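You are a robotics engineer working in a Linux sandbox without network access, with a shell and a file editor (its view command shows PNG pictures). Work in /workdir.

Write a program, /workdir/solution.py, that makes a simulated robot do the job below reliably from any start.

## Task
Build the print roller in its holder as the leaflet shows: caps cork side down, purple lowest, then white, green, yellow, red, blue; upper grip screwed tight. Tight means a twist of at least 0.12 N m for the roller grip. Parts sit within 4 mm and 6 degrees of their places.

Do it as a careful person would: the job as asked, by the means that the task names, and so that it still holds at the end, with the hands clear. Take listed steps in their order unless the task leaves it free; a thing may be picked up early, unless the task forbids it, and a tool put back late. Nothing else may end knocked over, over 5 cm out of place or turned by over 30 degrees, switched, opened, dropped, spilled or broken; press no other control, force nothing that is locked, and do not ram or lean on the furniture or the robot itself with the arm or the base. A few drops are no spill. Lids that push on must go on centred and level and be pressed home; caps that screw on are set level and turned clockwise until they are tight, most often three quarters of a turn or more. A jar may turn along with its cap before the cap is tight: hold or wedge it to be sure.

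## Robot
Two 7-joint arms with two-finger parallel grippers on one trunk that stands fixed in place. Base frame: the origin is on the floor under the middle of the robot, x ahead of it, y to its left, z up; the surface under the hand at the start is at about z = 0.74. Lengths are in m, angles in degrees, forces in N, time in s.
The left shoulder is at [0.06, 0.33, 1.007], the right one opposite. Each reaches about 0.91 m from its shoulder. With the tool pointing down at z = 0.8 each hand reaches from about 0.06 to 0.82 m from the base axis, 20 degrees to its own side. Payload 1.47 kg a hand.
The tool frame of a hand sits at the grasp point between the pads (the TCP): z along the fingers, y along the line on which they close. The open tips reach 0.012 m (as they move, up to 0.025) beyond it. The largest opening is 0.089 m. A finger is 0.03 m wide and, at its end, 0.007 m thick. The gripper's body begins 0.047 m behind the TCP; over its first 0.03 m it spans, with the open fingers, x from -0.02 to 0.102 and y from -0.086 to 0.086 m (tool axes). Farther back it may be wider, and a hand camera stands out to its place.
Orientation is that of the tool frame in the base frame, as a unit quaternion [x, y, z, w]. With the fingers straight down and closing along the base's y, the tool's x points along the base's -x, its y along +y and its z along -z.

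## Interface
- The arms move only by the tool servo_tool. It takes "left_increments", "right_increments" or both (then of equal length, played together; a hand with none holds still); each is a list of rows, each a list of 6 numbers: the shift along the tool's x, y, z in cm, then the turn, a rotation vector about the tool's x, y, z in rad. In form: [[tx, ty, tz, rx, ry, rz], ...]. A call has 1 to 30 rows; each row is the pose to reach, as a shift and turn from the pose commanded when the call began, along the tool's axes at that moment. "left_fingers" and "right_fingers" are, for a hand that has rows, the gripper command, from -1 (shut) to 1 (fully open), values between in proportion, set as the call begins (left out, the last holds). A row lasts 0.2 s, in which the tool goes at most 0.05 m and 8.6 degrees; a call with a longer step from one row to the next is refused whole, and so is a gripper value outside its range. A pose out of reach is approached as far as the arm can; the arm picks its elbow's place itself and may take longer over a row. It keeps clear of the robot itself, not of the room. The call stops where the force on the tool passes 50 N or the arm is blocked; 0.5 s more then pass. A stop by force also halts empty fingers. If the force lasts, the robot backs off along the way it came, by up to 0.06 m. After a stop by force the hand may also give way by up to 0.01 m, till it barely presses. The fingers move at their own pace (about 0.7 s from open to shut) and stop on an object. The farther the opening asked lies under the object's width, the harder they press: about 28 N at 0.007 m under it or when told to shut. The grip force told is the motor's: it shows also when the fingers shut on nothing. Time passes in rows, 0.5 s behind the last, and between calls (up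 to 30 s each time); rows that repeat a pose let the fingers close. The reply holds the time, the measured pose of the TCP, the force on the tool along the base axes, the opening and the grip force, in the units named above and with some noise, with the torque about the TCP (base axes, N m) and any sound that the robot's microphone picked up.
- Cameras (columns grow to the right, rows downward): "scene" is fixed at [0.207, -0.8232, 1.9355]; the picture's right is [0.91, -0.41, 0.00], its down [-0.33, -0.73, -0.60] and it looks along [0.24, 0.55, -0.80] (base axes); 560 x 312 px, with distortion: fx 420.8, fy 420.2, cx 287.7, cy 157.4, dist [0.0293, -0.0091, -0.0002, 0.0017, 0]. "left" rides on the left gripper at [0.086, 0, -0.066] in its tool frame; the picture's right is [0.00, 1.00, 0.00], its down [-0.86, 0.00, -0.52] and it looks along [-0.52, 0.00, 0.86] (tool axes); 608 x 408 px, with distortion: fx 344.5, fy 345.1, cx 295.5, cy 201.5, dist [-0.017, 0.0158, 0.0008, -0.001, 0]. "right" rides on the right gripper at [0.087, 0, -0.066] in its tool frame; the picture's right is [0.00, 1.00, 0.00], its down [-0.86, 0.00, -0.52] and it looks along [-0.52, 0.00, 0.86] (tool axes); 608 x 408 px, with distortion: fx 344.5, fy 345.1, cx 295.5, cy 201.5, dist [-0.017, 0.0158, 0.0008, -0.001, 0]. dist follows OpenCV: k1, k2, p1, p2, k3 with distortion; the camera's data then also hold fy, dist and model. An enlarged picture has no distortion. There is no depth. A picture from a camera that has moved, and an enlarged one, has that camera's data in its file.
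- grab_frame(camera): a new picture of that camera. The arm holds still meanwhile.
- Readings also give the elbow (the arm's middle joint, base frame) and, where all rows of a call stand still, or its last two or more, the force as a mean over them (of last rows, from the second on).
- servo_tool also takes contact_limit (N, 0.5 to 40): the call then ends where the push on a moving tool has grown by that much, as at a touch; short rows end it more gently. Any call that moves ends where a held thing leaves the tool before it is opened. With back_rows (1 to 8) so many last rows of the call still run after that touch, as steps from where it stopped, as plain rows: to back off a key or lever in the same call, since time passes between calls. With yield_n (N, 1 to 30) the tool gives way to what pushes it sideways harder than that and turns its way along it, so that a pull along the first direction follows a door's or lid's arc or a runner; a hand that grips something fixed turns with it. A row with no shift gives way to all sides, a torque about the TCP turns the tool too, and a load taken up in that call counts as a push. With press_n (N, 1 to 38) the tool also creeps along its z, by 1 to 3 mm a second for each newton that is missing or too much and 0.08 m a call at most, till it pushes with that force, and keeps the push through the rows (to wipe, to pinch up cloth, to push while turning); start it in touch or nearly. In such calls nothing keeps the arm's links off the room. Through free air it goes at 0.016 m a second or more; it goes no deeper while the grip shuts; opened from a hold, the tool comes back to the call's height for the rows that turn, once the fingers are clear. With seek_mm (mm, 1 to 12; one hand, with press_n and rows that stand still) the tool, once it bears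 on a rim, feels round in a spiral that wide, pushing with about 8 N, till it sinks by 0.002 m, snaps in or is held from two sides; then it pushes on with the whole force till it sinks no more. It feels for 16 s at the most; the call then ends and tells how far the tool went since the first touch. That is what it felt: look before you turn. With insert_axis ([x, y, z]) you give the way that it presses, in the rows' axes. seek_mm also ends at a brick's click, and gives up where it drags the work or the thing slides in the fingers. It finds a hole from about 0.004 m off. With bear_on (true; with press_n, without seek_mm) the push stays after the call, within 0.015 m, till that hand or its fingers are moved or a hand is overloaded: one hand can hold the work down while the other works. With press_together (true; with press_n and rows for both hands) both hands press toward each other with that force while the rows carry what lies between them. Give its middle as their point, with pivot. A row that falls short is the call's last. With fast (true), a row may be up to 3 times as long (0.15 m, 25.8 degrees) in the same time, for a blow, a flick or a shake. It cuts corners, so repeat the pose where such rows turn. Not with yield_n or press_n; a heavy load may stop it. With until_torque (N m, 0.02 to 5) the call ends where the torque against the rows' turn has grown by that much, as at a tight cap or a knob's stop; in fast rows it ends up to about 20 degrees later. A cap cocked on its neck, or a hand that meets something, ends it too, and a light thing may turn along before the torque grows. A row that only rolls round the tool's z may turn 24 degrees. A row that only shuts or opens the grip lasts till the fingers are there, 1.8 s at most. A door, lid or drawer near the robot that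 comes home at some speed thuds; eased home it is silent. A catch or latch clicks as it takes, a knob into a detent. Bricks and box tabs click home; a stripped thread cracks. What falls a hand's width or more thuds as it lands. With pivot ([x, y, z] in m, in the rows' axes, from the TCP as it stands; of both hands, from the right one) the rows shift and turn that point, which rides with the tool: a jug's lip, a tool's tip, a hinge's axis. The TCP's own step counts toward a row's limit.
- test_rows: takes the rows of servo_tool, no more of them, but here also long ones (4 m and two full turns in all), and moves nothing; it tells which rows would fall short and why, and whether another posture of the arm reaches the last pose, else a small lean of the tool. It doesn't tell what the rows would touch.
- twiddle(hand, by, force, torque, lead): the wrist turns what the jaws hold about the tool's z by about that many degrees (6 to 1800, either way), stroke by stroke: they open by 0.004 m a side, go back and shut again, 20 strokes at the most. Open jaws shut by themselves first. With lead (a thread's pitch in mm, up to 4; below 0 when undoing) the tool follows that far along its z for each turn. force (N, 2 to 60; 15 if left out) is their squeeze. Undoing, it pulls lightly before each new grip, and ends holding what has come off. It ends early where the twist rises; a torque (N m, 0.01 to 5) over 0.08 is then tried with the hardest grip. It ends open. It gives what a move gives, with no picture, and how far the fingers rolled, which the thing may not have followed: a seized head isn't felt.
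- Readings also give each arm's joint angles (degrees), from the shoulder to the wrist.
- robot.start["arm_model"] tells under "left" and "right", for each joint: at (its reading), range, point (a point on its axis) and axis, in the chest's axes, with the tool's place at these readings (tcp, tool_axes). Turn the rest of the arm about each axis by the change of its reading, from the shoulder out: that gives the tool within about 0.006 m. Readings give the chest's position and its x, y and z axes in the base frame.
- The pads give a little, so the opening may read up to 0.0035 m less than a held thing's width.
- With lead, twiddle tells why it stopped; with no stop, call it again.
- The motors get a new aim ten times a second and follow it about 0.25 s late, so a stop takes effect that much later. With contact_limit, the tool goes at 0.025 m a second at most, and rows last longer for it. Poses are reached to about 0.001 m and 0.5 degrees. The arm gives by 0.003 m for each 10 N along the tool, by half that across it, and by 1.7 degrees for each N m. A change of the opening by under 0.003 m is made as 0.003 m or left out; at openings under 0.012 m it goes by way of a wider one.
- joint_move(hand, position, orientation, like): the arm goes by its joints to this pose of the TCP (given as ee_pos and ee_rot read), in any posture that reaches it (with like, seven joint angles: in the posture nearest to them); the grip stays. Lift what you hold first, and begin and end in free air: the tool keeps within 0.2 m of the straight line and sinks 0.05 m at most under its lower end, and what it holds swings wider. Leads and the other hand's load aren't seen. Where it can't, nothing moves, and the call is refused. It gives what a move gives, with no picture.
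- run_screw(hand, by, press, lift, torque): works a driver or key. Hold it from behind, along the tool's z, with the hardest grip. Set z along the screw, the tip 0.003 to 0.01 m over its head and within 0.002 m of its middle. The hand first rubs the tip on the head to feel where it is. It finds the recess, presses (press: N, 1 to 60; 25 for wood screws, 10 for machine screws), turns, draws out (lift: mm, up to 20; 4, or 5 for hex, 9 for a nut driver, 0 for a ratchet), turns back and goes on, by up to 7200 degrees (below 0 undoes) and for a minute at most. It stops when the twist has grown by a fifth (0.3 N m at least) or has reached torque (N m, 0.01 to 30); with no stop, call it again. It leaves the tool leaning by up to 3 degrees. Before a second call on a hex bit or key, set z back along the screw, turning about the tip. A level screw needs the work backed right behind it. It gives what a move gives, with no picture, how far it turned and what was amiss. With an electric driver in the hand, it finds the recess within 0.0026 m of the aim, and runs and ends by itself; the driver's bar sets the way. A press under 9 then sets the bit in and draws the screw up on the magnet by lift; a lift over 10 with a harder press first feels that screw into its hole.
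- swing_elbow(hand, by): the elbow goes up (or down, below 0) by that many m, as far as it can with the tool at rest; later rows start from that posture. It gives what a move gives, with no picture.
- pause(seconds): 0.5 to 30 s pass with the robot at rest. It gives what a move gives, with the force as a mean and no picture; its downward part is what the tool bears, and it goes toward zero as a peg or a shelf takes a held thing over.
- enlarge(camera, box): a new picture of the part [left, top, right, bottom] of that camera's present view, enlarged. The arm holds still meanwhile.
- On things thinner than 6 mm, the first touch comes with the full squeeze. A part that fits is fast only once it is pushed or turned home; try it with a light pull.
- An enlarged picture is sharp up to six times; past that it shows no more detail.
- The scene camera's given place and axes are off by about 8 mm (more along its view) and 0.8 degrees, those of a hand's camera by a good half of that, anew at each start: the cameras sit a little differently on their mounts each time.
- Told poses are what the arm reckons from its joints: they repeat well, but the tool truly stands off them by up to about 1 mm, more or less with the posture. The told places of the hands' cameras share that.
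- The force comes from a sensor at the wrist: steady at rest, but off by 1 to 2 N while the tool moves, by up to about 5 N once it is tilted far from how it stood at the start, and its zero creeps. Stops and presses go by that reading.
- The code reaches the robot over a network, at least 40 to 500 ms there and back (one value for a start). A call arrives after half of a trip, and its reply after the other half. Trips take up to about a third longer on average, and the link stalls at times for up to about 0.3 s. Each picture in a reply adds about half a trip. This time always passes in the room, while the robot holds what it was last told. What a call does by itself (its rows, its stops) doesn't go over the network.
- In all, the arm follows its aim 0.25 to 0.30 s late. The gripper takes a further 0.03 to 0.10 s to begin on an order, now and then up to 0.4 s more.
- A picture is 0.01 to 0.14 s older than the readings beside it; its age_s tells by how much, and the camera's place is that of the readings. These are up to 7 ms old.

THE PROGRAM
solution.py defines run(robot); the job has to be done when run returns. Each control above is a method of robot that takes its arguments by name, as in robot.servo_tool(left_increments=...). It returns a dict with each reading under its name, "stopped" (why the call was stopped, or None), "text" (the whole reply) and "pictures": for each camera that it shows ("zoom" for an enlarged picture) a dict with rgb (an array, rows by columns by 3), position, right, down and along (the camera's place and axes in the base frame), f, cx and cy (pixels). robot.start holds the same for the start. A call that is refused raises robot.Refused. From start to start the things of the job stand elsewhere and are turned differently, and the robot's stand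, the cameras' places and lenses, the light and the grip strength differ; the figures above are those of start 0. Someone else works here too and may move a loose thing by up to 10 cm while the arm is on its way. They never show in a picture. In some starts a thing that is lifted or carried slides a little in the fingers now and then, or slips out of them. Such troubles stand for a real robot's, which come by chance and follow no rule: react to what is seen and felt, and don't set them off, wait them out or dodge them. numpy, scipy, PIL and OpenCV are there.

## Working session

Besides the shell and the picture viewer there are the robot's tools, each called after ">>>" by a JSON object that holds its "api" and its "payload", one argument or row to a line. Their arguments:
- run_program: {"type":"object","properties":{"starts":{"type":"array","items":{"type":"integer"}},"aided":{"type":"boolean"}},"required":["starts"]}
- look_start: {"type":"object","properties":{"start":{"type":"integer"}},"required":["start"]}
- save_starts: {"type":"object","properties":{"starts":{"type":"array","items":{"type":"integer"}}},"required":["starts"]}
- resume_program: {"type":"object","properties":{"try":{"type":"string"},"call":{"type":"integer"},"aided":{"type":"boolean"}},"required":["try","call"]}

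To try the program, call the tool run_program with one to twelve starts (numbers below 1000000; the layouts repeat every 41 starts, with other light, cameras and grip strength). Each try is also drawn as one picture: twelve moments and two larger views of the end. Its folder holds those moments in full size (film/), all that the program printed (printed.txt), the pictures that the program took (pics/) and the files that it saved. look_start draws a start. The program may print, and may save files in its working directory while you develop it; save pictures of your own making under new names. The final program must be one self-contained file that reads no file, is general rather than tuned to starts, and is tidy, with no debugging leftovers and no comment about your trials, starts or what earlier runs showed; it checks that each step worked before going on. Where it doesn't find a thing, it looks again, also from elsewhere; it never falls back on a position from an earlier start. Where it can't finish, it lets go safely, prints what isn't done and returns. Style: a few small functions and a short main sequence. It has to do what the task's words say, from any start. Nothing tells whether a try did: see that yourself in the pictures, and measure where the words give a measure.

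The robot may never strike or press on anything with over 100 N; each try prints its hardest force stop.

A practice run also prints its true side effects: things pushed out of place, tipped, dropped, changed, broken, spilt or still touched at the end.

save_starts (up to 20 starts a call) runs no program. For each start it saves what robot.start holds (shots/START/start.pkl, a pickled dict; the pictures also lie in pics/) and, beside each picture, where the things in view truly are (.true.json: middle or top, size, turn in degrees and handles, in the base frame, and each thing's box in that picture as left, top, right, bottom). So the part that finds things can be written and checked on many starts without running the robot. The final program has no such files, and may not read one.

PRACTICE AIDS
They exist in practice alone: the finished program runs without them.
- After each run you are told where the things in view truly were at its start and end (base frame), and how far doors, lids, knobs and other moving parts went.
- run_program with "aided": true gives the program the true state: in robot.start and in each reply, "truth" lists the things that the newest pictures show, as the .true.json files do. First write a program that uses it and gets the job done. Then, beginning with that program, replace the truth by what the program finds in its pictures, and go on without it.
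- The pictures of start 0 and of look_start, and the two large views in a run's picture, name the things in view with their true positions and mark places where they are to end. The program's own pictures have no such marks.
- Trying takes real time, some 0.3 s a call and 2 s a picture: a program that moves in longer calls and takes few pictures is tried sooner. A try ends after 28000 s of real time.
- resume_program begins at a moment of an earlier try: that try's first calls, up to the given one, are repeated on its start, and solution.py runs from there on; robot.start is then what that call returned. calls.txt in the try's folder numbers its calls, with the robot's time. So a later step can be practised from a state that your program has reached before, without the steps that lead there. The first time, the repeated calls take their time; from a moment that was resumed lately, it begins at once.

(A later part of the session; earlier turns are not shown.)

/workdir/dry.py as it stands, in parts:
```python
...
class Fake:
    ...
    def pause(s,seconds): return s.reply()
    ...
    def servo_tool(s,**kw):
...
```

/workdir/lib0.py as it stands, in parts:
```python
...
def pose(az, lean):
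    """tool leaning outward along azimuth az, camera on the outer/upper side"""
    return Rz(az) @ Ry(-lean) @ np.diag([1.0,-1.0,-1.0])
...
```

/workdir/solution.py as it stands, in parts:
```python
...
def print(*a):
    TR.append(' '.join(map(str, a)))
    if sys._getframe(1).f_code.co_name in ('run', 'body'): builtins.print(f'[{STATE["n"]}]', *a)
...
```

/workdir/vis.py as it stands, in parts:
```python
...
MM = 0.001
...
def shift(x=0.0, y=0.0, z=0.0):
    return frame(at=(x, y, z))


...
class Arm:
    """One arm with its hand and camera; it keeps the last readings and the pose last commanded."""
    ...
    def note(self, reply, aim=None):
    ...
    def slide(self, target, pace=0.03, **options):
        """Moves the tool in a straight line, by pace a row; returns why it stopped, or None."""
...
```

```bash
cd /workdir; for s in 9 12; do echo "--- $s"; awk '/== upper grip/{f=1} f' runs/026_start$s/trace.txt | grep -E "see_|line_up|lower|weigh|rock|  ! |Setback|screw" | sed 's/servo_tool //; s/the force on the tool changed.*/force/; s/array//g' | cut -c1-170 | head -$([ $s = 9 ] && echo 48 || echo 36); done
```

```text
--- 9
   fit see_held #379 share 0.91 [ 0.4 -0.1 -0.3  0.   0.1  0.4]
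  ! 381 stopped in row 9 (right hand): force
   fit see_held #400 share 0.97 [ 0.6 -0.1 -0.3 -0.  -0.  -0.1]
  ! 402 stopped in row 9 (right hand): force
   fit see_held #415 share 0.89 [-1.4 -0.3  1.8 -0.1  0.2  0.9]
   fit see_base #415 share 0.52 [ 0.1 -0.1  0.   0.2  0.2 -0. ]
line_up [413-417] t=705 cpu=0.1 ('az 22 lean -0', ([22.5, 26.2,  7.8, 76.8, -3.2, 77.3,  9.4]), ([-0.3, -0.3, -0.8, -0.1,  0.1, -0. ]))
Arm.weigh [417-418] t=707 cpu=0.0 0.4
  ! 419 stopped in row 6 (right hand): force
Arm.rock [419-420] t=712 cpu=0.0 
  ! 422 stopped in row 2 (right hand): force
lower [418-422] t=714 cpu=0.0 (True, ([-0.6, -0.2,  0.5]))
Arm.weigh [424-425] t=719 cpu=0.0 0.4
   fit see_held #428 share 0.84 [-0.6  0.1  0.9  0.   0.1  0. ]
   fit see_base #428 share 0.46 [ 0.1 -0.2  0.   0.4  0.2 -0. ]
line_up [426-430] t=727 cpu=0.1 ('az 22 lean -1', ([22.1, 26.2,  8.1, 76.7, -3.2, 77.3,  9.4]), ([ 0.1, -0. , -0.2, -0.2,  0.1, -0.1]))
Arm.weigh [430-431] t=728 cpu=0.0 0.3
  ! 432 stopped in row 6 (right hand): force
Arm.rock [432-433] t=734 cpu=0.0 
  ! 435 stopped in row 2 (right hand): force
lower [431-435] t=736 cpu=0.0 (True, ([-0.5, -0.3,  0.8]))
Arm.weigh [437-438] t=741 cpu=0.0 0.4
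   fit see_held #441 share 0.85 [-0.4  0.1  0.5  0.2  0.1 -0.6]
   fit see_base #441 share 0.54 [ 0.1 -0.2  0.   0.3  0.2 -0. ]
line_up [439-443] t=748 cpu=0.1 ('az 21 lean -0', ([22. , 26.4,  8.2, 76.4, -3.2, 77.6, 10. ]), ([-0.1, -0.2, -0.5,  0.2,  0.2, -0.1]))
Arm.weigh [443-444] t=750 cpu=0.0 0.1
  ! 445 stopped in row 6 (right hand): force
Arm.rock [445-446] t=756 cpu=0.0 
lower [444-448] t=758 cpu=0.0 (True, ([-0.8, -0.7,  9.8]))
Arm.weigh [450-451] t=763 cpu=0.0 0.5
Setback: the upper grip does not go on.
   fit see_held #457 share 0.88 [-0.3  0.   0.4 -0.1  0.1 -0.1]
  ! 459 stopped in row 9 (right hand): force
   fit see_held #491 share 0.81 [ 0.1 -0.2  0.1 -0.1 -0.2  0.2]
   fit see_base #491 share 0.48 [ 0.1 -0.2  0.   0.4  0.3 -0. ]
line_up [489-493] t=830 cpu=0.1 ('az 20 lean 0', ([23.7, 25.3,  5.9, 78.6, -2.2, 76.1,  9.9]), ([ 0.2,  0.2,  0.5, -0. , -0.2,  0.2]))
Arm.weigh [493-494] t=832 cpu=0.0 -0.3
lower [494-496] t=835 cpu=0.0 (True, ([-1. , -0.8,  5.8]))
Arm.weigh [498-499] t=840 cpu=0.0 1.3
screw [500-502] t=873 cpu=0.1 (False, ([588.7, -45.2, 988.1]), np.float64(-8.8))
screw [509-511] t=930 cpu=0.1 (False, ([589.1, -44.7, 988.1]), np.float64(-8.8))
  ! 512 twiddle the twist at the wrist rose to the torque asked for []
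screw [511-513] t=956 cpu=0.1 (True, ([589. , -44.3, 987.4]), np.float64(23.3))
  ! 515 stopped in row 4 (right hand): the torque grew by the amount asked; the commanded pose is  []
--- 12
   fit see_held #363 share 0.95 [ 0.3  0.1 -0.2 -0.  -0.   0.2]
  ! 365 stopped in row 9 (right hand): force
   fit see_held #380 share 0.94 [-2.5  0.6  1.9  0.5  0.2 -1.2]
   fit see_base #380 share 0.48 [ 0.2 -0.1  0.   0.1  0.4 -0. ]
line_up [377-388] t=854 cpu=0.2 ('az -23 lean -1', ([24.5, 25.5,  3.7, 77.7, -1.2, 77.3,  6.9]), ([-0.3, -0. , -0.3,  0.1,  0.3, -0. ]))
Arm.weigh [388-389] t=856 cpu=0.0 -0.7
  ! 390 stopped in row 6 (left hand): force
Arm.rock [390-391] t=863 cpu=0.0 
  ! 393 stopped in row 2 (left hand): force
lower [389-393] t=866 cpu=0.0 (True, ([0.2, 0.7, 1.1]))
Arm.weigh [395-396] t=872 cpu=0.0 -0.6
   fit see_held #399 share 0.94 [-0.6  0.   0.6 -0.2  0.1 -0.1]
   fit see_base #399 share 0.52 [ 0.3 -0.   0.   0.1  0.6 -0. ]
line_up [397-407] t=890 cpu=0.1 ('az -22 lean -1', ([23.2, 26.3,  5.4, 76.7, -2. , 77.9,  7. ]), ([-0.1, -0.3,  1.4, -0.1,  0.1, -0. ]))
Arm.weigh [407-408] t=892 cpu=0.0 -0.9
  ! 409 stopped in row 6 (left hand): force
lower [408-410] t=896 cpu=0.0 (True, ([0.5, 0.5, 7.3]))
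Arm.weigh [412-413] t=902 cpu=0.0 -0.7
   fit see_held #416 share 0.94 [-0.3 -0.   0.3 -0.   0.1  0.2]
   fit see_base #416 share 0.51 [ 0.2 -0.1  0.   0.1  0.5  0. ]
line_up [414-418] t=911 cpu=0.1 ('az -22 lean -1', ([22.7, 26.3,  6.3, 76.3, -2.4, 78.3,  7.6]), ([ 0.1,  0.4, -0.4, -0. ,  0.2,  0. ]))
Arm.weigh [418-419] t=913 cpu=0.0 -0.5
  ! 421 stopped in row 2 (left hand): force
lower [419-421] t=917 cpu=0.0 (True, ([0.6, 0.6, 1.8]))
Arm.weigh [423-424] t=923 cpu=0.0 -0.6
Setback: the upper grip does not go on.
   fit see_held #428 share 0.92 [-0.3 -0.   0.4 -0.   0.1  0.5]
   fit see_held #480 share 0.93 [-1.9  0.6  1.9  0.3  0.2 -1.7]
   fit see_base #480 share 0.41 [ 0.3 -0.   0.   0.   0.5 -0. ]
line_up [478-488] t=1070 cpu=0.1 ('az -23 lean -1', ([22.1, 25.7,  7. , 77.5, -2.8, 77.6,  7.8]), ([ 0.1, -0. , -0.4,  0.2,  0. , -0.1]))
Arm.weigh [488-489] t=1072 cpu=0.0 -1.0
  ! 490 stopped in row 6 (left hand): force
Arm.rock [490-491] t=1078 cpu=0.0 
lower [489-493] t=1081 cpu=0.1 (True, ([ 0.1,  0.5, 12.2]))
Arm.weigh [495-496] t=1087 cpu=0.0 -0.9
   fit see_held #501 share 0.92 [-0.7 -0.   1.  -0.1  0.1 -0.2]
```

```bash
cd /workdir && awk '/== upper grip/{f=1} f' runs/026_start14/trace.txt | grep -E "see_|line_up|lower|weigh|rock|  ! |Setback|screw|survey|find_hole \[" | sed 's/servo_tool //; s/the force on the tool changed.*/force/; s/array//g' | cut -c1-170 | head -64; echo; grep -B6 -A3 -m1 Setback runs/026_start11/trace.txt | cut -c1-220; sed -n 205,218p runs/026_start11/calls.txt | cut -c1-200
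```

```text
find_hole [322-325] t=600 cpu=0.2 -174.92404889387444
   fit see_held #340 share 0.94 [ 0.8 -0.6 -1.1  0.3  0.  -0.4]
  ! 342 stopped in row 8 (right hand): force
find_hole [344-346] t=648 cpu=0.1 -41.351175222230786
   fit see_held #355 share 0.93 [-1.4 -0.9  1.4 -0.3  0.   0.3]
   fit see_base #355 share 0.38 [ 0.2  0.1  0.  -0.2  0.3 -0. ]
line_up [353-357] t=665 cpu=0.1 ('az 21 lean -1', ([18.1, 21.8,  7.4, 83.4, -2.6, 75.5,  5.3]), ([-0. ,  0.1,  0.1,  0.1,  0. ,  0.2]))
Arm.weigh [357-358] t=667 cpu=0.0 -0.4
  ! 359 stopped in row 6 (right hand): force
Arm.rock [359-360] t=673 cpu=0.0 
  ! 362 stopped in row 2 (right hand): force
lower [358-362] t=675 cpu=0.0 (True, ([ 0.2, -0.7,  1.3]))
Arm.weigh [364-365] t=681 cpu=0.0 -0.1
   fit see_held #370 share 0.89 [-0.8  0.   1.1 -0.   0.1  0.3]
   fit see_base #370 share 0.49 [ 0.1  0.2  0.  -0.3  0.2  0. ]
line_up [366-374] t=693 cpu=0.1 ('az 21 lean -1', ([18.1, 22.1,  7.8, 82.8, -3.1, 76. ,  5.6]), ([ 0.1, -0.3, -0.2, -0.1, -0. ,  0.3]))
Arm.weigh [374-375] t=695 cpu=0.0 -0.7
  ! 376 stopped in row 6 (right hand): force
  ! 377 stopped in row 2 (right hand): force
lower [375-377] t=699 cpu=0.0 (True, ([ 0.4, -0.7,  1.2]))
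Arm.weigh [379-380] t=704 cpu=0.0 -0.3
   fit see_held #383 share 0.88 [-0.4  0.   0.5  0.1  0.1 -0.3]
   fit see_base #383 share 0.63 [ 0.1  0.2  0.  -0.2  0.3 -0. ]
line_up [381-385] t=712 cpu=0.1 ('az 21 lean -1', ([17.6, 22.2,  8.1, 82.5, -2.9, 76.3,  5.3]), ([-0.3, -0.2,  0.1,  0.1, -0. , -0.2]))
Arm.weigh [385-386] t=714 cpu=0.0 -0.3
lower [386-388] t=717 cpu=0.0 (True, ([-0.1, -0.4,  7. ]))
Arm.weigh [390-391] t=722 cpu=0.0 -0.5
Setback: the upper grip does not go on.
   fit see_held #398 share 0.90 [-0.2  0.   0.3 -0.   0.1 -0. ]
Bench.survey [405-421] t=771 cpu=10.8 axle r(0.599,0.042|0.80) upper (0.582,-0.300|0.43) foot [ 790. -660.] [800. 120.] wall 0.472
find_hole [421-423] t=782 cpu=0.1 -153.76195544573827
   fit see_held #432 share 0.94 [-1.1 -0.9  1.  -0.2  0.  -0.3]
   fit see_base #432 share 0.44 [ 0.2  0.1  0.  -0.2  0.4 -0. ]
line_up [430-438] t=804 cpu=0.1 ('az 21 lean -0', ([19.2, 21.3,  5.8, 84.1, -1.7, 74.9,  5. ]), ([-0.1, -0.1,  0.1,  0.2,  0.2, -0.1]))
Arm.weigh [438-439] t=806 cpu=0.0 -0.4
  ! 440 stopped in row 6 (right hand): force
Arm.rock [440-441] t=812 cpu=0.0 
  ! 443 stopped in row 2 (right hand): force
lower [439-443] t=814 cpu=0.0 (True, ([ 0. , -0.7,  1.6]))
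Arm.weigh [445-446] t=820 cpu=0.0 -0.3
   fit see_held #451 share 0.88 [-0.5  0.1  0.5  0.1  0.   0.1]
   fit see_base #451 share 0.52 [ 0.1  0.1  0.  -0.1  0.3 -0. ]
line_up [447-453] t=830 cpu=0.2 ('az 21 lean -0', ([18.8, 21.5,  6.5, 83.8, -2.5, 75.1,  5.4]), ([ 0.2, -0.1, -0. , -0.1,  0.1, -0.1]))
Arm.weigh [453-454] t=832 cpu=0.0 -0.3
  ! 455 stopped in row 6 (right hand): force
Arm.rock [455-456] t=838 cpu=0.0 
  ! 458 stopped in row 2 (right hand): force
lower [454-458] t=841 cpu=0.1 (True, ([-0.1, -0.9,  1.2]))
Arm.weigh [460-461] t=846 cpu=0.0 0.3
  ! 463 twiddle the grip shut on nothing ['heard: thud']
screw [462-464] t=867 cpu=0.0 (False, ([591.4, -93.1, 991.8]), np.float64(-14.0))
Setback: the upper grip is not in its place.
Bench.survey [474-506] t=934 cpu=34.6 axle r(0.599,0.043|0.74) upper (0.621,0.009|0.40) foot [ 790. -660.] [800. 120.] wall 0.472
find_hole [506-509] RAISED Trouble('the upper grip is not where it was')
Setback: the upper grip is not where it was.
Bench.survey [515-546] t=1028 cpu=36.6 axle r(0.597,0.043|0.71) upper (0.621,0.009|0.42) foot [ 790. -660.] [800. 120.] wall 0.472
find_hole [546-549] RAISED Trouble('the upper grip is not where it was')
Setback: the upper grip is not where it was.
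Bench.survey [555-586] t=1121 cpu=40.2 axle r(0.610,0.044|0.76) upper (0.614,0.010|0.32) foot [ 790. -660.] [800. 120.] wall 0.472
find_hole [586-589] RAISED Trouble('the upper grip is not where it was')
Setback: the upper grip is not where it was.
Bench.survey [595-626] t=1218 cpu=40.6 axle r(0.603,0.043|0.72) upper (0.621,0.009|0.41) foot [ 790. -660.] [800. 120.] wall 0.472
find_hole [626-629] RAISED Trouble('the upper grip is not where it was')
Setback: the upper grip is not where it was.

== yellow cap at call 207
plan_pick [207-207] t=360 cpu=1.2 ('yellow cap', ('right', 'az 60 lean 40', array([ 68.2,  40.2,  -5.9, 103.9,  -8.2,  -3.9,  13.4])))
   fit pick #210 share 0.59 [ 0.1 -0.3  0.1  0.  -0.  -1. ]
pick [207-214] t=371 cpu=0.2 (array([385.1, 326.6, 745.9]), 'opening 41.4')
  ! 215 servo_tool stopped in row 20 (right hand): the arm was blocked (hand on the other arm); the commanded []
line_up [214-215] RAISED Trouble('the right arm was stopped on its way: stopped in row 20 (right hand): the arm was blocked (hand on the other arm); the commanded pose is now the measured one')
Setback: the right arm was stopped on its way: stopped in row 20 (right hand): the arm was blocked (hand on the other arm); the commanded pose is now the measured one.
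   fit see_held #220 share 1.00 [ 0.1  0.  -0.6 -0.1 -0.8 -0.1]
  ! 222 servo_tool stopped in row 8 (right hand): the force on the tool changed by as much as was asked; the  []
set_down [218-224] t=391 cpu=0.1 [ 460.  -120.   745.9]
205 357.6 s servo_tool
206 359.7 s joint_move
207 359.7 s enlarge
208 362.8 s joint_move
209 364.1 s servo_tool
210 364.1 s enlarge
211 365.3 s servo_tool
212 367.5 s servo_tool
213 368.8 s servo_tool
214 370.7 s servo_tool
215 376.0 s servo_tool
216 377.6 s pause
217 379.2 s servo_tool
218 380.8 s pause
```

```bash
cd /workdir && grep -h -A4 "^lower" runs/02[56]_start{7,8,10,11,13,15}/trace.txt 2>/dev/null | grep -c weigh; for s in 7 10 11 12 13 15; do awk '/== upper grip/{f=1} f' runs/026_start$s/trace.txt | grep -E "see_held|weigh|rock" | tail -4 | sed 's/Arm.//; s/ \[[0-9-]*\] t=[0-9]* cpu=[0-9.]*//; s/  */ /g' | tr '\n' ';' | cut -c1-220; echo; done
cat > x1.py <<'EOF'

np.set_printoptions(precision=2, suppress=True, linewidth=200)
def run(robot):
    a=Arm(robot,'left'); T=a.pose.copy()
    def show(n,s=1):
        a.note(robot.pause(seconds=s),a.aim)
        print(n,'dz %.1f'%((a.pose[2,3]-T[2,3])*1000),'dxy',(a.pose-T)[:2,3]*1000,'F',a.force)
    def truth():
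        r=robot.grab_frame(camera='scene')
        print('    ',[ (t['name'][-4:],t['centre']) for t in r['truth'] if 'grip' in t['name'] or 'disc' in t['name']])
    for s in (1,3): print(s,[robot.pause(seconds=s)['left_ft_force'][2] for k in range(6)])
    show('start'); truth()
    print(a.slide(shift(z=-12*MM)@T,pace=1.5*MM,contact_limit=4)); show('down')
    r=a.note(robot.servo_tool(left_increments=[[0]*6]*2,press_n=8,seek_mm=6))
    print([l for l in r['text'].split('\n') if not l.startswith(('left_','right_','chest'))]); show('sought'); truth()
    a.slide(shift(z=7*MM)@a.aim,pace=1.5*MM); show('pull'); truth()
EOF
cat vis.py x1.py > solution.py
```

```text
6
 fit see_held #409 share 0.92 [ 0.1 -0.4 -1.5 0.8 -0.2 -0.3]; fit see_held #424 share 0.90 [-1.1 -0.7 1.4 -0.4 0.1 0.5];weigh 0.4;weigh 1.4;

 fit see_held #388 share 0.91 [-0.5 0.4 -0.8 0.2 0.1 -0.3]; fit see_held #403 share 0.81 [ 0.1 0.3 -1.2 0.1 -0.2 -0.2];weigh 0.7;weigh 1.8;

 fit see_held #404 share 0.92 [-0.5 -0.2 -0.2 -0. 0.1 -0.1]; fit see_held #419 share 0.93 [-0. -0.1 -0.7 -0. -0.2 -0.3];weigh 0.5;weigh 1.6;

weigh -1.4;rock ;rock ;weigh -0.1;

 fit see_held #419 share 0.76 [ 0.4 0.1 0.3 -0.3 -0.3 -0.5]; fit see_held #434 share 0.87 [-0.6 -0.1 1.1 -0.2 0.1 0.4];weigh 0.3;weigh 1.8;

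 fit see_held #386 share 0.80 [-0.7 1.1 0.2 0.1 -0. 0. ];weigh -0.2;rock ;weigh 1.2;
```

>>> {"api": "resume_program", "payload": {
  "try": "026_start12",
  "call": 388,
  "aided": true
}}

```text
start 12: the program ran to its end; ended at 925 s after 22 calls; force stops 0; side effects: roll grip is still touched; picture: runs/027_start12/film.png
truly, at the start (base frame, m): roller axle middle [0.62, 0.226, 0.763], turned -177.0 degrees; roller core middle [0.725, -0.004, 0.804], turned 74.0 degrees; violet print cap middle [0.567, -0.091, 0.746], turned -12.0 degrees; cork ring middle [0.526, -0.21, 0.744], turned -36.0 degrees; white print cap middle [0.504, 0.295, 0.746], turned 78.0 degrees; cork ring middle [0.411, 0.053, 0.744], turned 63.0 degrees; green print cap middle [0.655, -0.087, 0.746], turned 78.0 degrees; cork ring middle [0.629, -0.337, 0.744], turned -26.0 degrees; yellow print cap middle [0.429, 0.255, 0.746], turned 1.0 degrees; cork ring middle [0.738, 0.387, 0.744], turned -114.0 degrees; red print cap middle [0.483, 0.019, 0.746], turned -24.0 degrees; cork ring middle [0.741, -0.357, 0.744], turned 114.0 degrees; blue print cap middle [0.679, 0.076, 0.746], turned -67.0 degrees; end disc middle [0.726, 0.142, 0.744], turned 81.0 degrees; roller grip middle [0.543, -0.368, 0.751], turned -101.0 degrees; axle rest middle [0.601, 0.225, 0.749], turned -87.0 degrees
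truly, at the end (base frame, m): roller axle middle [0.589, 0.057, 0.853], turned -30.0 degrees; roller core middle [0.589, 0.058, 0.882], turned 91.0 degrees; violet print cap middle [0.589, 0.057, 0.832], turned -29.0 degrees; white print cap middle [0.588, 0.057, 0.852], turned 32.0 degrees; cork ring middle [0.588, 0.057, 0.842], turned 62.0 degrees; green print cap middle [0.589, 0.057, 0.872], turned 91.0 degrees; yellow print cap middle [0.589, 0.058, 0.891], turned -28.0 degrees; cork ring middle [0.588, 0.058, 0.882], turned -131.0 degrees; red print cap middle [0.589, 0.058, 0.911], turned -27.0 degrees; blue print cap middle [0.589, 0.059, 0.931], turned 31.0 degrees; end disc middle [0.589, 0.059, 0.941], turned 89.0 degrees; axle rest middle [0.601, 0.225, 0.749], turned -87.0 degrees; roller leaflet middle [0.896, 0.055, 0.873], turned -90.0 degrees; white bottle cap middle [0.559, -0.469, 0.746], turned 77.0 degrees; violet bottle cap middle [0.531, -0.534, 0.746], turned -21.0 degrees; white bottle cap middle [0.623, -0.47, 0.746], turned -132.0 degrees
1 [0.7, 0.7, 0.6, 0.7, 0.7, 0.6]
3 [0.7, 0.7, 0.7, 0.5, 0.8, 0.8]
start dz 0.1 dxy [ 0.  -0.1] F [0.2 0.4 0.7]
     [('disc', [0.588, 0.056, 0.941]), ('grip', [0.591, 0.055, 0.997])]
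stopped in row 7 (left hand): the force on the tool changed by as much as was asked; the commanded pose now lies on the row's line, as far along as the tool got
down dz -4.8 dxy [0.1 0. ] F [0.2 0.4 1. ]
['time_s: 917.5', "left joints allow a turn about the tool's z of: [190.0, -180.0]", 'the left tool went since the first touch: [0.0009, 0.0058, 0.0]']
sought dz -5.1 dxy [1.3 5.8] F [ 0.4 -1.   9.3]
     [('disc', [0.589, 0.06, 0.941]), ('grip', [0.592, 0.061, 0.992])]
pull dz -5.0 dxy [0.9 7.2] F [0.4 0.2 0.9]
     [('disc', [0.589, 0.059, 0.941]), ('grip', [0.592, 0.062, 0.993])]
```

```bash
cd /workdir && ls && wc -l src/*.py && cat mk.sh && cat src/g_hand.py
```

```text
E0.pkl
an1.py
b1.py
col.pkl
col.py
data.py
dev.py
dims.py
dims2.py
dry.py
dry.sh
holders.pkl
holders.py
kin.py
lg.py
lib0.py
mk.sh
mont.py
pics
res.py
rp.py
runs
shots
solution.py
src
start0
stats.py
t1.py
t10.py
t11.py
t2.py
t3.py
t4.py
t5.py
t6.py
t7.py
t8.py
t9.py
tf.py
top.py
tplan.py
tplan2.py
tplan3.py
v
vis.py
x1.py
x_res.py
x_survey.py
   71 src/a_geom.py
  125 src/b_shape.py
  127 src/c_view.py
  176 src/d_find.py
  209 src/e_arm.py
  165 src/f_bench.py
  384 src/g_hand.py
   87 src/h_main.py
 1344 total
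#!/bin/bash
cd /workdir; cat src/*.py > vis.py; cat vis.py dev.py $1 > solution.py; python3 -c "import solution"


# ---------------------------------------------------------------- taking things up

def pinch(spot, azimuth, lean, depth, width):
    """The tool's pose with the pads on both sides of the spot, and their lowest corner depth below it."""
    slope, side = np.tan(max(abs(lean), 1) * DEG), 1 if lean >= 0 else -1
    back = min(15 * MM, depth / 2 * (1 / slope - slope))
    corner = shift(*spot) @ turn("z", azimuth) @ shift(-side * back, 0, -depth)
    return corner @ leaning(0, lean) @ shift(side * 15 * MM, 0, -tip_length(width))


def grasps(thing):
    """The ways to take a thing as it rests: a cost, and the tool's pose."""
    shape, axis = thing.shape, thing.pose[:3, 2]
    low = TABLE + 1.8 * MM
    if shape.length < 0.02:
        height, azimuths, leans = shape.length / 2, range(0, 360, 15), (40, 47, 32, 54, 24, 15)
    elif abs(axis[2]) > 0.7:
        height = shape.length - 12 * MM if axis[2] > 0 else 12 * MM
        low = carried(thing.pose, height * UP)[2] - (46 if shape is GRIP else 20) * MM
        azimuths = heading(thing.pose[:3, 0]) + np.arange(0, 360, 60)
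        leans = (0,) if shape is GRIP else (30, 20, 40, 50, 10)
    elif shape is AXLE:
        height, azimuths, leans = 100 * MM, [heading(axis)], (-15, -8, -22, 0)
        low = max(low, carried(thing.pose, height * UP)[2] - 11 * MM)
    else:
        height, azimuths, leans = 0.68 * shape.length, [heading(axis), heading(-axis)], (0, 15, -15, 30, -25, 45, 55)
    spot = carried(thing.pose, height * UP)
    for (rank, lean), azimuth in itertools.product(enumerate(leans), azimuths):
        yield rank, pinch(spot, azimuth, lean, spot[2] - low, thing.kind.width)


def facing(tool):
    """The heading of the side that the camera is on or, with the camera below, of the fingers."""
    return heading(tool[:3, 0] + tool[:3, 2] * (1 if tool[2, 0] > 0 else 3))


def twist_cost(arm, tool):
    return abs(wrapped(facing(tool) - heading(tool[:3, 3] - arm.chain.shoulder))) / 25


def effort(arm, tool):
    return twist_cost(arm, tool) + 15 * np.linalg.norm(tool[:3, 3] - arm.chain.shoulder)


def aside_from(tool, back, aside, up):
    """The tool's pose moved away from its camera's side, along its closing line, and up (mm)."""
    across = np.cross(tool[:3, 1], UP)
    return shift(*(back * across / np.linalg.norm(across) + aside * tool[:3, 1] + up * UP) * MM) @ tool


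def spread_for(thing):
    """The opening with which the fingers pass over a thing."""
    return thing.kind.width + 16 * MM


def strain(joints):
    """How far a posture is from a plain one."""
    return (abs(joints / DEG) - [90, 90, 10, 150, 30, 100, 120]).clip(0).sum() / 10


def plan_pick(bench, thing, can_place):
    """The best arm and grasp after which can_place(arm, in_hand) holds, with the posture to look from."""
    opening, options, number = spread_for(thing), [], itertools.count()
    ignore = [thing] + [other for other in bench.loose if other.shape is REST and thing.shape is AXLE]
    for rank, tool in grasps(thing):
        gap = bench.clearance(placed(tool, hand_balls(opening)), ignore)
        crowding = max(0, 9 * MM - gap) / MM
        failures = sum(distance(tool, other) < 0.03 for other in bench.failed)
        for arm in bench.arms if gap > 2 * MM else ():
            heapq.heappush(options, (rank + crowding + 5 * failures + effort(arm, tool), next(number), arm, tool, None))
    while options:
        cost, _, arm, tool, joints = heapq.heappop(options)
        if joints is None:
            joints = bench.posture(arm, [aside_from(tool, 20, 0, 55), shift(z=0.05) @ tool, tool], ignore, opening)
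            if joints is not None:
                heapq.heappush(options, (cost + strain(joints), next(number), arm, tool, joints))
        elif can_place(arm, inverse(tool) @ thing.pose) and bench.route(arm, joints):
            return arm, tool, joints
    return None


def pick(bench, thing, arm, tool, joints):
    """Looks at the thing from close by, closes on it and lifts it."""
    bench.failed.append(tool)
    bench.travel(arm, joints)
    arm.set_fingers(spread_for(thing))
    view = arm.look(thing.balls() + [0, 0, 0, 12 * MM], bench.built)
    yaws = range(-30, 30, 6) if thing.shape in (CAP, DISC, CORE) else (-3, 0, 3)
    thing.pose, share = fit_resting(view, thing.shape, thing.pose, 10 * MM, yaws)
    if share < 0.35:
        raise Trouble(f"the {thing.kind.name} is not where it was")
    tool = min((pose for _, pose in grasps(thing)), key=lambda pose: np.linalg.norm(as_step(inverse(tool) @ pose)[3:]))
    arm.slide(shift(z=30 * MM) @ tool)
    if arm.slide(tool, pace=4 * MM, contact_limit=4):
        arm.slide(shift(z=0.05) @ arm.pose)
        raise Trouble(f"the fingers touched something beside the {thing.kind.name}")
    arm.set_fingers(thing.kind.width - 9 * MM)
    bench.loose.remove(thing)
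    arm.held, arm.in_hand = thing, inverse(arm.pose) @ thing.pose
    arm.in_hand[1, 3] -= carried(arm.in_hand, thing.shape.middle)[1]
    arm.slide(shift(z=0.05) @ arm.aim, pace=0.01)
    check_hold(arm)
    bench.failed.pop()


def holds(arm):
    return arm.held is not None and abs(arm.opening - arm.held.kind.width) < 5 * MM


def check_hold(arm):
    if not holds(arm):
        raise Trouble(f"the {arm.held.kind.name} is not in the fingers")


def way_out(tool):
    """Where the open hand draws back to: along the fingers or, from high over the roller, up and aside."""
    return tool @ (shift(-0.05, 0, -0.03) if tool[2, 2] < -0.98 and tool[2, 3] > 0.97 else shift(z=-0.09))


def let_go(arm, opening):
    arm.set_fingers(opening)
    arm.held = None
    arm.slide(way_out(arm.aim), pace=0.015)


def see_held(arm, view):
    """Measures how the thing sits in the fingers."""
    shape, expected = arm.held.shape, view.tool @ arm.in_hand
    pads = view.tool @ shift(z=15 * MM)
    guesses = [pads @ turn("y", tilt) @ inverse(pads) @ expected for tilt in (0, -4, 4)]
    start = best_overlap(view, shape, guesses, 5 * MM)
    pose, share = fit_edges(view, shape, start, expected, pads, [2, 1, 2, 1, 0.7 if shape is GRIP else 3, 2])
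    if share < 0.4:
        raise Trouble(f"the {arm.held.kind.name} does not show in the fingers")
    arm.in_hand, arm.held.pose = inverse(view.tool) @ pose, pose


# ---------------------------------------------------------------- putting them on

def seat_for(bench, kind):
    """What the part goes on, and how high on that its lower end comes to rest."""
    if kind.shape is AXLE:
        return bench.built[0], 8 * MM
    if kind.shape in (CORE, GRIP):
        return bench.built[1], (70 if kind.shape is CORE else 199) * MM
    return bench.built[2], 8 * MM + sum(part.shape.length for part in bench.built[3:])


def entries(bench, kind):
    """The part's poses just over the top of what is built, in each turn that fits."""
    base = seat_for(bench, kind)[0]
    top = max(carried(part.pose, part.shape.length * UP)[2] for part in bench.built)
    over = base.pose @ shift(z=top - base.pose[2, 3] + 3 * MM)
    return [over @ turn("z", yaw) for yaw in range(0, 360, 20 if kind.shape in (RING, GRIP) else 60)]


def builder(bench):
    """The arm that is nearer to the holder."""
    return min(bench.arms, key=lambda arm: np.linalg.norm(arm.chain.shoulder - bench.built[0].middle))


def plan_entry(bench, arm, kind, in_hand):
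    """The posture from which to look at the part and its place, or None."""
    base, height = seat_for(bench, kind)
    if kind.shape is GRIP and (in_hand[2, 2] > -0.98 or arm is not builder(bench)):
        return None
    for entry in sorted(entries(bench, kind), key=lambda entry: twist_cost(arm, entry @ inverse(in_hand))):
        tool = entry @ inverse(in_hand)
        low = shift(z=base.pose[2, 3] + height - entry[2, 3]) @ tool
        poses = [aside_from(tool, 25, 40 * np.sign(-arm.chain.shoulder[1]), 12), shift(z=8 * MM) @ tool, low]
        joints = bench.posture(arm, poses + [way_out(low)], bench.built, kind.width)
        if joints is not None:
            return joints
    return None


def see_base(bench, base, view):
    """Measures where the top of the holder, axle or core is; the last two have play in the socket."""
    socket = shift(*carried(bench.built[0].pose, 27 * MM * UP))
    upright = shift(*socket[:2, 3], base.pose[2, 3]) @ turn("z", heading(base.pose[:3, 0]))
    view.screens += [part for part in bench.built if part is not base and part.shape is not HOLDER]
    yaws = range(-30, 30, 5) if base.shape is CORE else (0,)
    top = TOPS[base.shape]
    start = best_overlap(view, top, [upright @ turn("z", yaw) for yaw in yaws], 5 * MM)
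    spread = [2, 2, 0.5, 0.1, 0.1, 0.3] if base.shape is HOLDER else [1, 1, 0.3, 0.7, 0.7, 10]
    expected = shift(*upright[:3, 3] - start[:3, 3]) @ start
    base.pose, share = fit_edges(view, top, start, expected, socket, spread)
    if share < 0.3:
        raise Trouble(f"the {base.kind.name} does not show in its place")


def line_up(bench, arm):
    """Brings the held part just over its place, measured in one picture; returns the tool's pose there."""
    kind = arm.held.kind
    base = seat_for(bench, kind)[0]
    joints = plan_entry(bench, arm, kind, arm.in_hand)
    if joints is None:
        raise Trouble(f"the {kind.name} cannot be brought over its place")
    bench.travel(arm, joints)
    check_hold(arm)
    arm.held.pose = arm.pose @ arm.in_hand
    ends = np.vstack([arm.held.balls(high=min(0.07, kind.shape.length)), base.balls(low=base.shape.length - 0.02)])
    view = arm.look(ends + [0, 0, 0, 5 * MM])
    see_held(arm, view)
    view.screens.append(arm.held)
    see_base(bench, base, view)
    entry = max(entries(bench, kind), key=lambda pose: pose[:3, 0] @ arm.held.pose[:3, 0])
    tool = entry @ inverse(arm.in_hand)
    arm.settle(tool)
    return tool


def lower(bench, arm):
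    """Lowers the held part on to its seat, or as far as the hand clears the rod; returns whether it went in."""
    base, height = seat_for(bench, arm.held.kind)
    tool, down = arm.aim, -base.pose[:3, 2]
    level = carried(inverse(base.pose), (tool @ arm.in_hand)[:3, 3])[2]
    depth = level - height - MM
    body = np.array([ball for ball in hand_balls(arm.opening) if ball[2] < -0.04])
    while bench.clearance(placed(shift(*down * depth) @ tool, body)) < 5 * MM:
        depth -= 2 * MM
    entered = min(depth, level - base.shape.length + {CORE: 16, GRIP: 5.5}.get(arm.held.shape, 9) * MM)
    for degrees in (3, 4, 0):
        if not arm.slide(shift(*down * entered) @ tool, pace=1.5 * MM, contact_limit=4) or sunk(arm, tool) > entered - 3 * MM:
            arm.slide(shift(*down * depth) @ tool, pace=5 * MM, contact_limit=6)
            return True
        check_hold(arm)
        if degrees:
            arm.rock((arm.pose @ arm.in_hand)[:3, 3], degrees)
    arm.slide(shift(z=5 * MM) @ tool, pace=0.01)
    return False


def sunk(arm, tool):
    return tool[2, 3] - arm.pose[2, 3]


def put_on(bench, arm):
    """Puts the held part in its place; the upper grip gets its first turns on the thread."""
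    for _ in range(3):
        line_up(bench, arm)
        if start_thread(bench, arm) if arm.held.shape is GRIP else lower(bench, arm):
            return let_go(arm, spread_for(arm.held))
    raise Trouble(f"the {arm.held.kind.name} does not go on")


def rise_of(bench, part):
    """Looks at a part from the side; returns how far it stands above its seat, or None if it is not there."""
    base, height = seat_for(bench, part.kind)
    *others, below = [other for other in bench.built if other is not part]
    ways = [turn("z", aside)[:3, :3] @ [-0.14, 0, 0.2] for aside in (0, -35, 35)]
    view = bench.look_at(part.balls(high=min(part.shape.length, 0.08)) + [0, 0, 0, 12 * MM], ways)
    view.screens += others[1:]
    uncovered = fit_edges(view, below.shape, below.pose, below.pose, below.pose, [1, 1, 1, 1, 1, 5])[1]
    view.screens.append(below)
    yaws = range(-30, 30, 6) if part.shape in (CORE, CAP, DISC, GRIP) else (0,)
    start = best_overlap(view, part.shape, [part.pose @ turn("z", yaw) for yaw in yaws], 4 * MM)
    expected = shift(*part.pose[:3, 3] - start[:3, 3]) @ start
    part.pose, share = fit_edges(view, part.shape, start, expected, expected, [1, 1, 2, 1, 1, 10])
    return carried(inverse(base.pose), part.pose[:3, 3])[2] - height if share > max(0.45, uncovered - 0.1) else None


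def seated(bench, kind):
    """Whether the next part sits in its place; if so, it counts as built."""
    base, height = seat_for(bench, kind)
    thread = 3 * MM if kind.shape is GRIP else 0
    part = Thing(kind, base.pose @ shift(z=height + thread))
    bench.loose.append(part)
    rise = rise_of(bench, part)
    if rise is None or abs(rise - thread) > 3 * MM + thread / 2:
        return False
    bench.built.append(bench.loose.pop())
    return True


# ---------------------------------------------------------------- the thread

PITCH = 1.25  # mm a turn
TWIST = 0.22  # N m; from 0.12 on the grip counts as tight


def screw(arm, degrees):
    """Turns the upper grip clockwise stroke by stroke, and the open hand back; returns whether the twist rose."""
    axis = arm.aim[:2, 3]
    reply = arm.note(arm.robot.twiddle(hand=arm.side, by=degrees, lead=PITCH, torque=TWIST))
    centred = shift(*axis, arm.pose[2, 3]) @ leaning(heading(arm.pose[:3, 0]), 0)
    back = -60 * round(arm.joints[6] / DEG / 60) * np.sign(arm.chain.axes[6] @ arm.chain.tool[:3, 2])
    arm.play([centred @ turn("z", angle) for angle in np.linspace(0, back, int(abs(back) / 7) + 2)])
    return "twist" in (reply["stopped"] or "")


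def start_thread(bench, arm):
    """Sets the upper grip on the rod and turns it on; returns whether a light pull then lifts the roller."""
    above, unloaded = arm.aim, arm.weigh()
    if not lower(bench, arm):
        return False
    arm.play([arm.aim @ turn("z", angle) for angle in range(20, 101, 20)], press_n=4, until_torque=TWIST)
    arm.slide(shift(z=7 * MM) @ arm.aim, pace=1.5 * MM)
    if arm.weigh() - unloaded < 0.55:
        arm.slide(shift(z=5 * MM) @ above, pace=0.01)
        return False
    arm.slide(shift(z=-7 * MM) @ arm.aim, pace=1.5 * MM, contact_limit=4)
    screw(arm, 360)
    return True


def tighten(bench):
    """Takes the upper grip from above, screws it home, and checks that it bears the twist there."""
    grip = bench.built[-1]
    for arm, tool in sorted(((arm, tool) for arm in bench.arms for _, tool in grasps(grip)), key=lambda way: effort(*way)):
        joints = bench.posture(arm, [way_out(tool), tool], bench.built)
        if joints is not None:
            break
    else:
        raise Trouble("the hands have no way to the upper grip")
    arm.set_fingers(0.07)
    bench.travel(arm, joints)
    if arm.slide(tool, pace=5 * MM, contact_limit=4):
        raise Trouble("the fingers touched the upper grip too soon")
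    any(screw(arm, 720) for _ in range(4))
    arm.set_fingers(grip.kind.width - 9 * MM)
    stopped = arm.play([arm.aim @ turn("z", angle) for angle in range(1, 21)], until_torque=TWIST)
    let_go(arm, 0.07)
    rise = rise_of(bench, grip)
    if "torque" not in (stopped or "") or rise is None or rise > 2.5 * MM:
        raise Trouble("the upper grip is not screwed tight")


# ---------------------------------------------------------------- setting things down

def plan_rest(bench, arm, thing, in_hand, stance):
    """A free spot for this arm to set the thing down in this stance: the posture over it and the thing's pose."""
    resting = shift(z=TABLE) @ stance.pose
    resting = min((resting @ turn("z", roll) for roll in range(0, 360, 15)), key=lambda pose: (pose @ inverse(in_hand))[2, 2])
    lowest = (placed(resting @ inverse(in_hand), hand_balls(spread_for(thing))) @ [0, 0, 1, -1]).min()
    if stance.on or lowest < TABLE - 3 * MM:
        return None
    side = np.sign(arm.chain.shoulder[1])
    shoulder = builder(bench).chain.shoulder * [1, 1, 0]
    spots = np.mgrid[0.4:0.71:0.06, -0.42:0.43:0.06, 0:1].reshape(3, -1).T
    spots = spots[np.linalg.norm(spots - shoulder, axis=1) < 0.61]
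    others = [other for other in bench.loose + bench.built if other is not thing]
    for spot in sorted(spots, key=lambda spot: np.linalg.norm(spot - [0.6, 0.27 * side, 0])):
        yaw = heading(spot - arm.chain.shoulder) - facing(resting @ inverse(in_hand))
        pose = shift(*spot) @ turn("z", yaw) @ resting
        if min(other.distance(Thing(thing.kind, pose).balls()[:, :3]).min() for other in others) > 0.06:
            tool = pose @ inverse(in_hand)
            joints = bench.posture(arm, [shift(z=0.05) @ tool, tool, tool @ shift(z=-0.09)], [thing], spread_for(thing))
            if joints is not None:
                return joints, pose
    return None


def set_down(bench, arm, stance):
    """Sets the held thing on a free spot of the table."""
    thing = arm.held
    place = plan_rest(bench, arm, thing, arm.in_hand, stance)
    if place is None:
        raise Trouble(f"there is no room to set the {thing.kind.name} down")
    bench.travel(arm, place[0])
    check_hold(arm)
    see_held(arm, arm.look(Thing(thing.kind, arm.pose @ arm.in_hand).balls() + [0, 0, 0, 8 * MM]))
    tool = place[1] @ inverse(arm.in_hand)
    arm.slide(shift(z=10 * MM) @ tool, pace=0.01)
    arm.slide(shift(z=-3 * MM) @ tool, pace=1.5 * MM, contact_limit=2.5)
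    let_go(arm, spread_for(thing))
    thing.pose = place[1]
    bench.loose.append(thing)


def find_hole(bench, grip):
    """Looks at one end of the upper grip, and turns its model so that the hole is where it truly is."""
    axis = grip.pose[:3, 2]
    ways = [0.17 * UP + 0.16 * carried(turn("z", end + aside), axis) for aside in (0, -25, 25, -45, 45) for end in (0, 180)]
    view = bench.look_at(grip.balls() + [0, 0, 0, 12 * MM], [0.22 * UP] if abs(axis[2]) > 0.7 else ways)
    swap = shift(z=GRIP.length) @ turn("x", 180)
    toward = grip.pose if axis @ (view.pose[:3, 3] - grip.middle) < 0 else grip.pose @ swap
    toward, share = fit_resting(view, GRIP, toward, 8 * MM, (-4, 0, 4))
    if share < 0.45:
        raise Trouble("the upper grip is not where it was")
    hole = fit_edges(view, GRIP_HOLE, toward, toward, toward, [0.3, 0.3, 0.5, 0.1, 0.1, 0.1])[1] > 0.5
    grip.pose = toward if hole else toward @ swap
```

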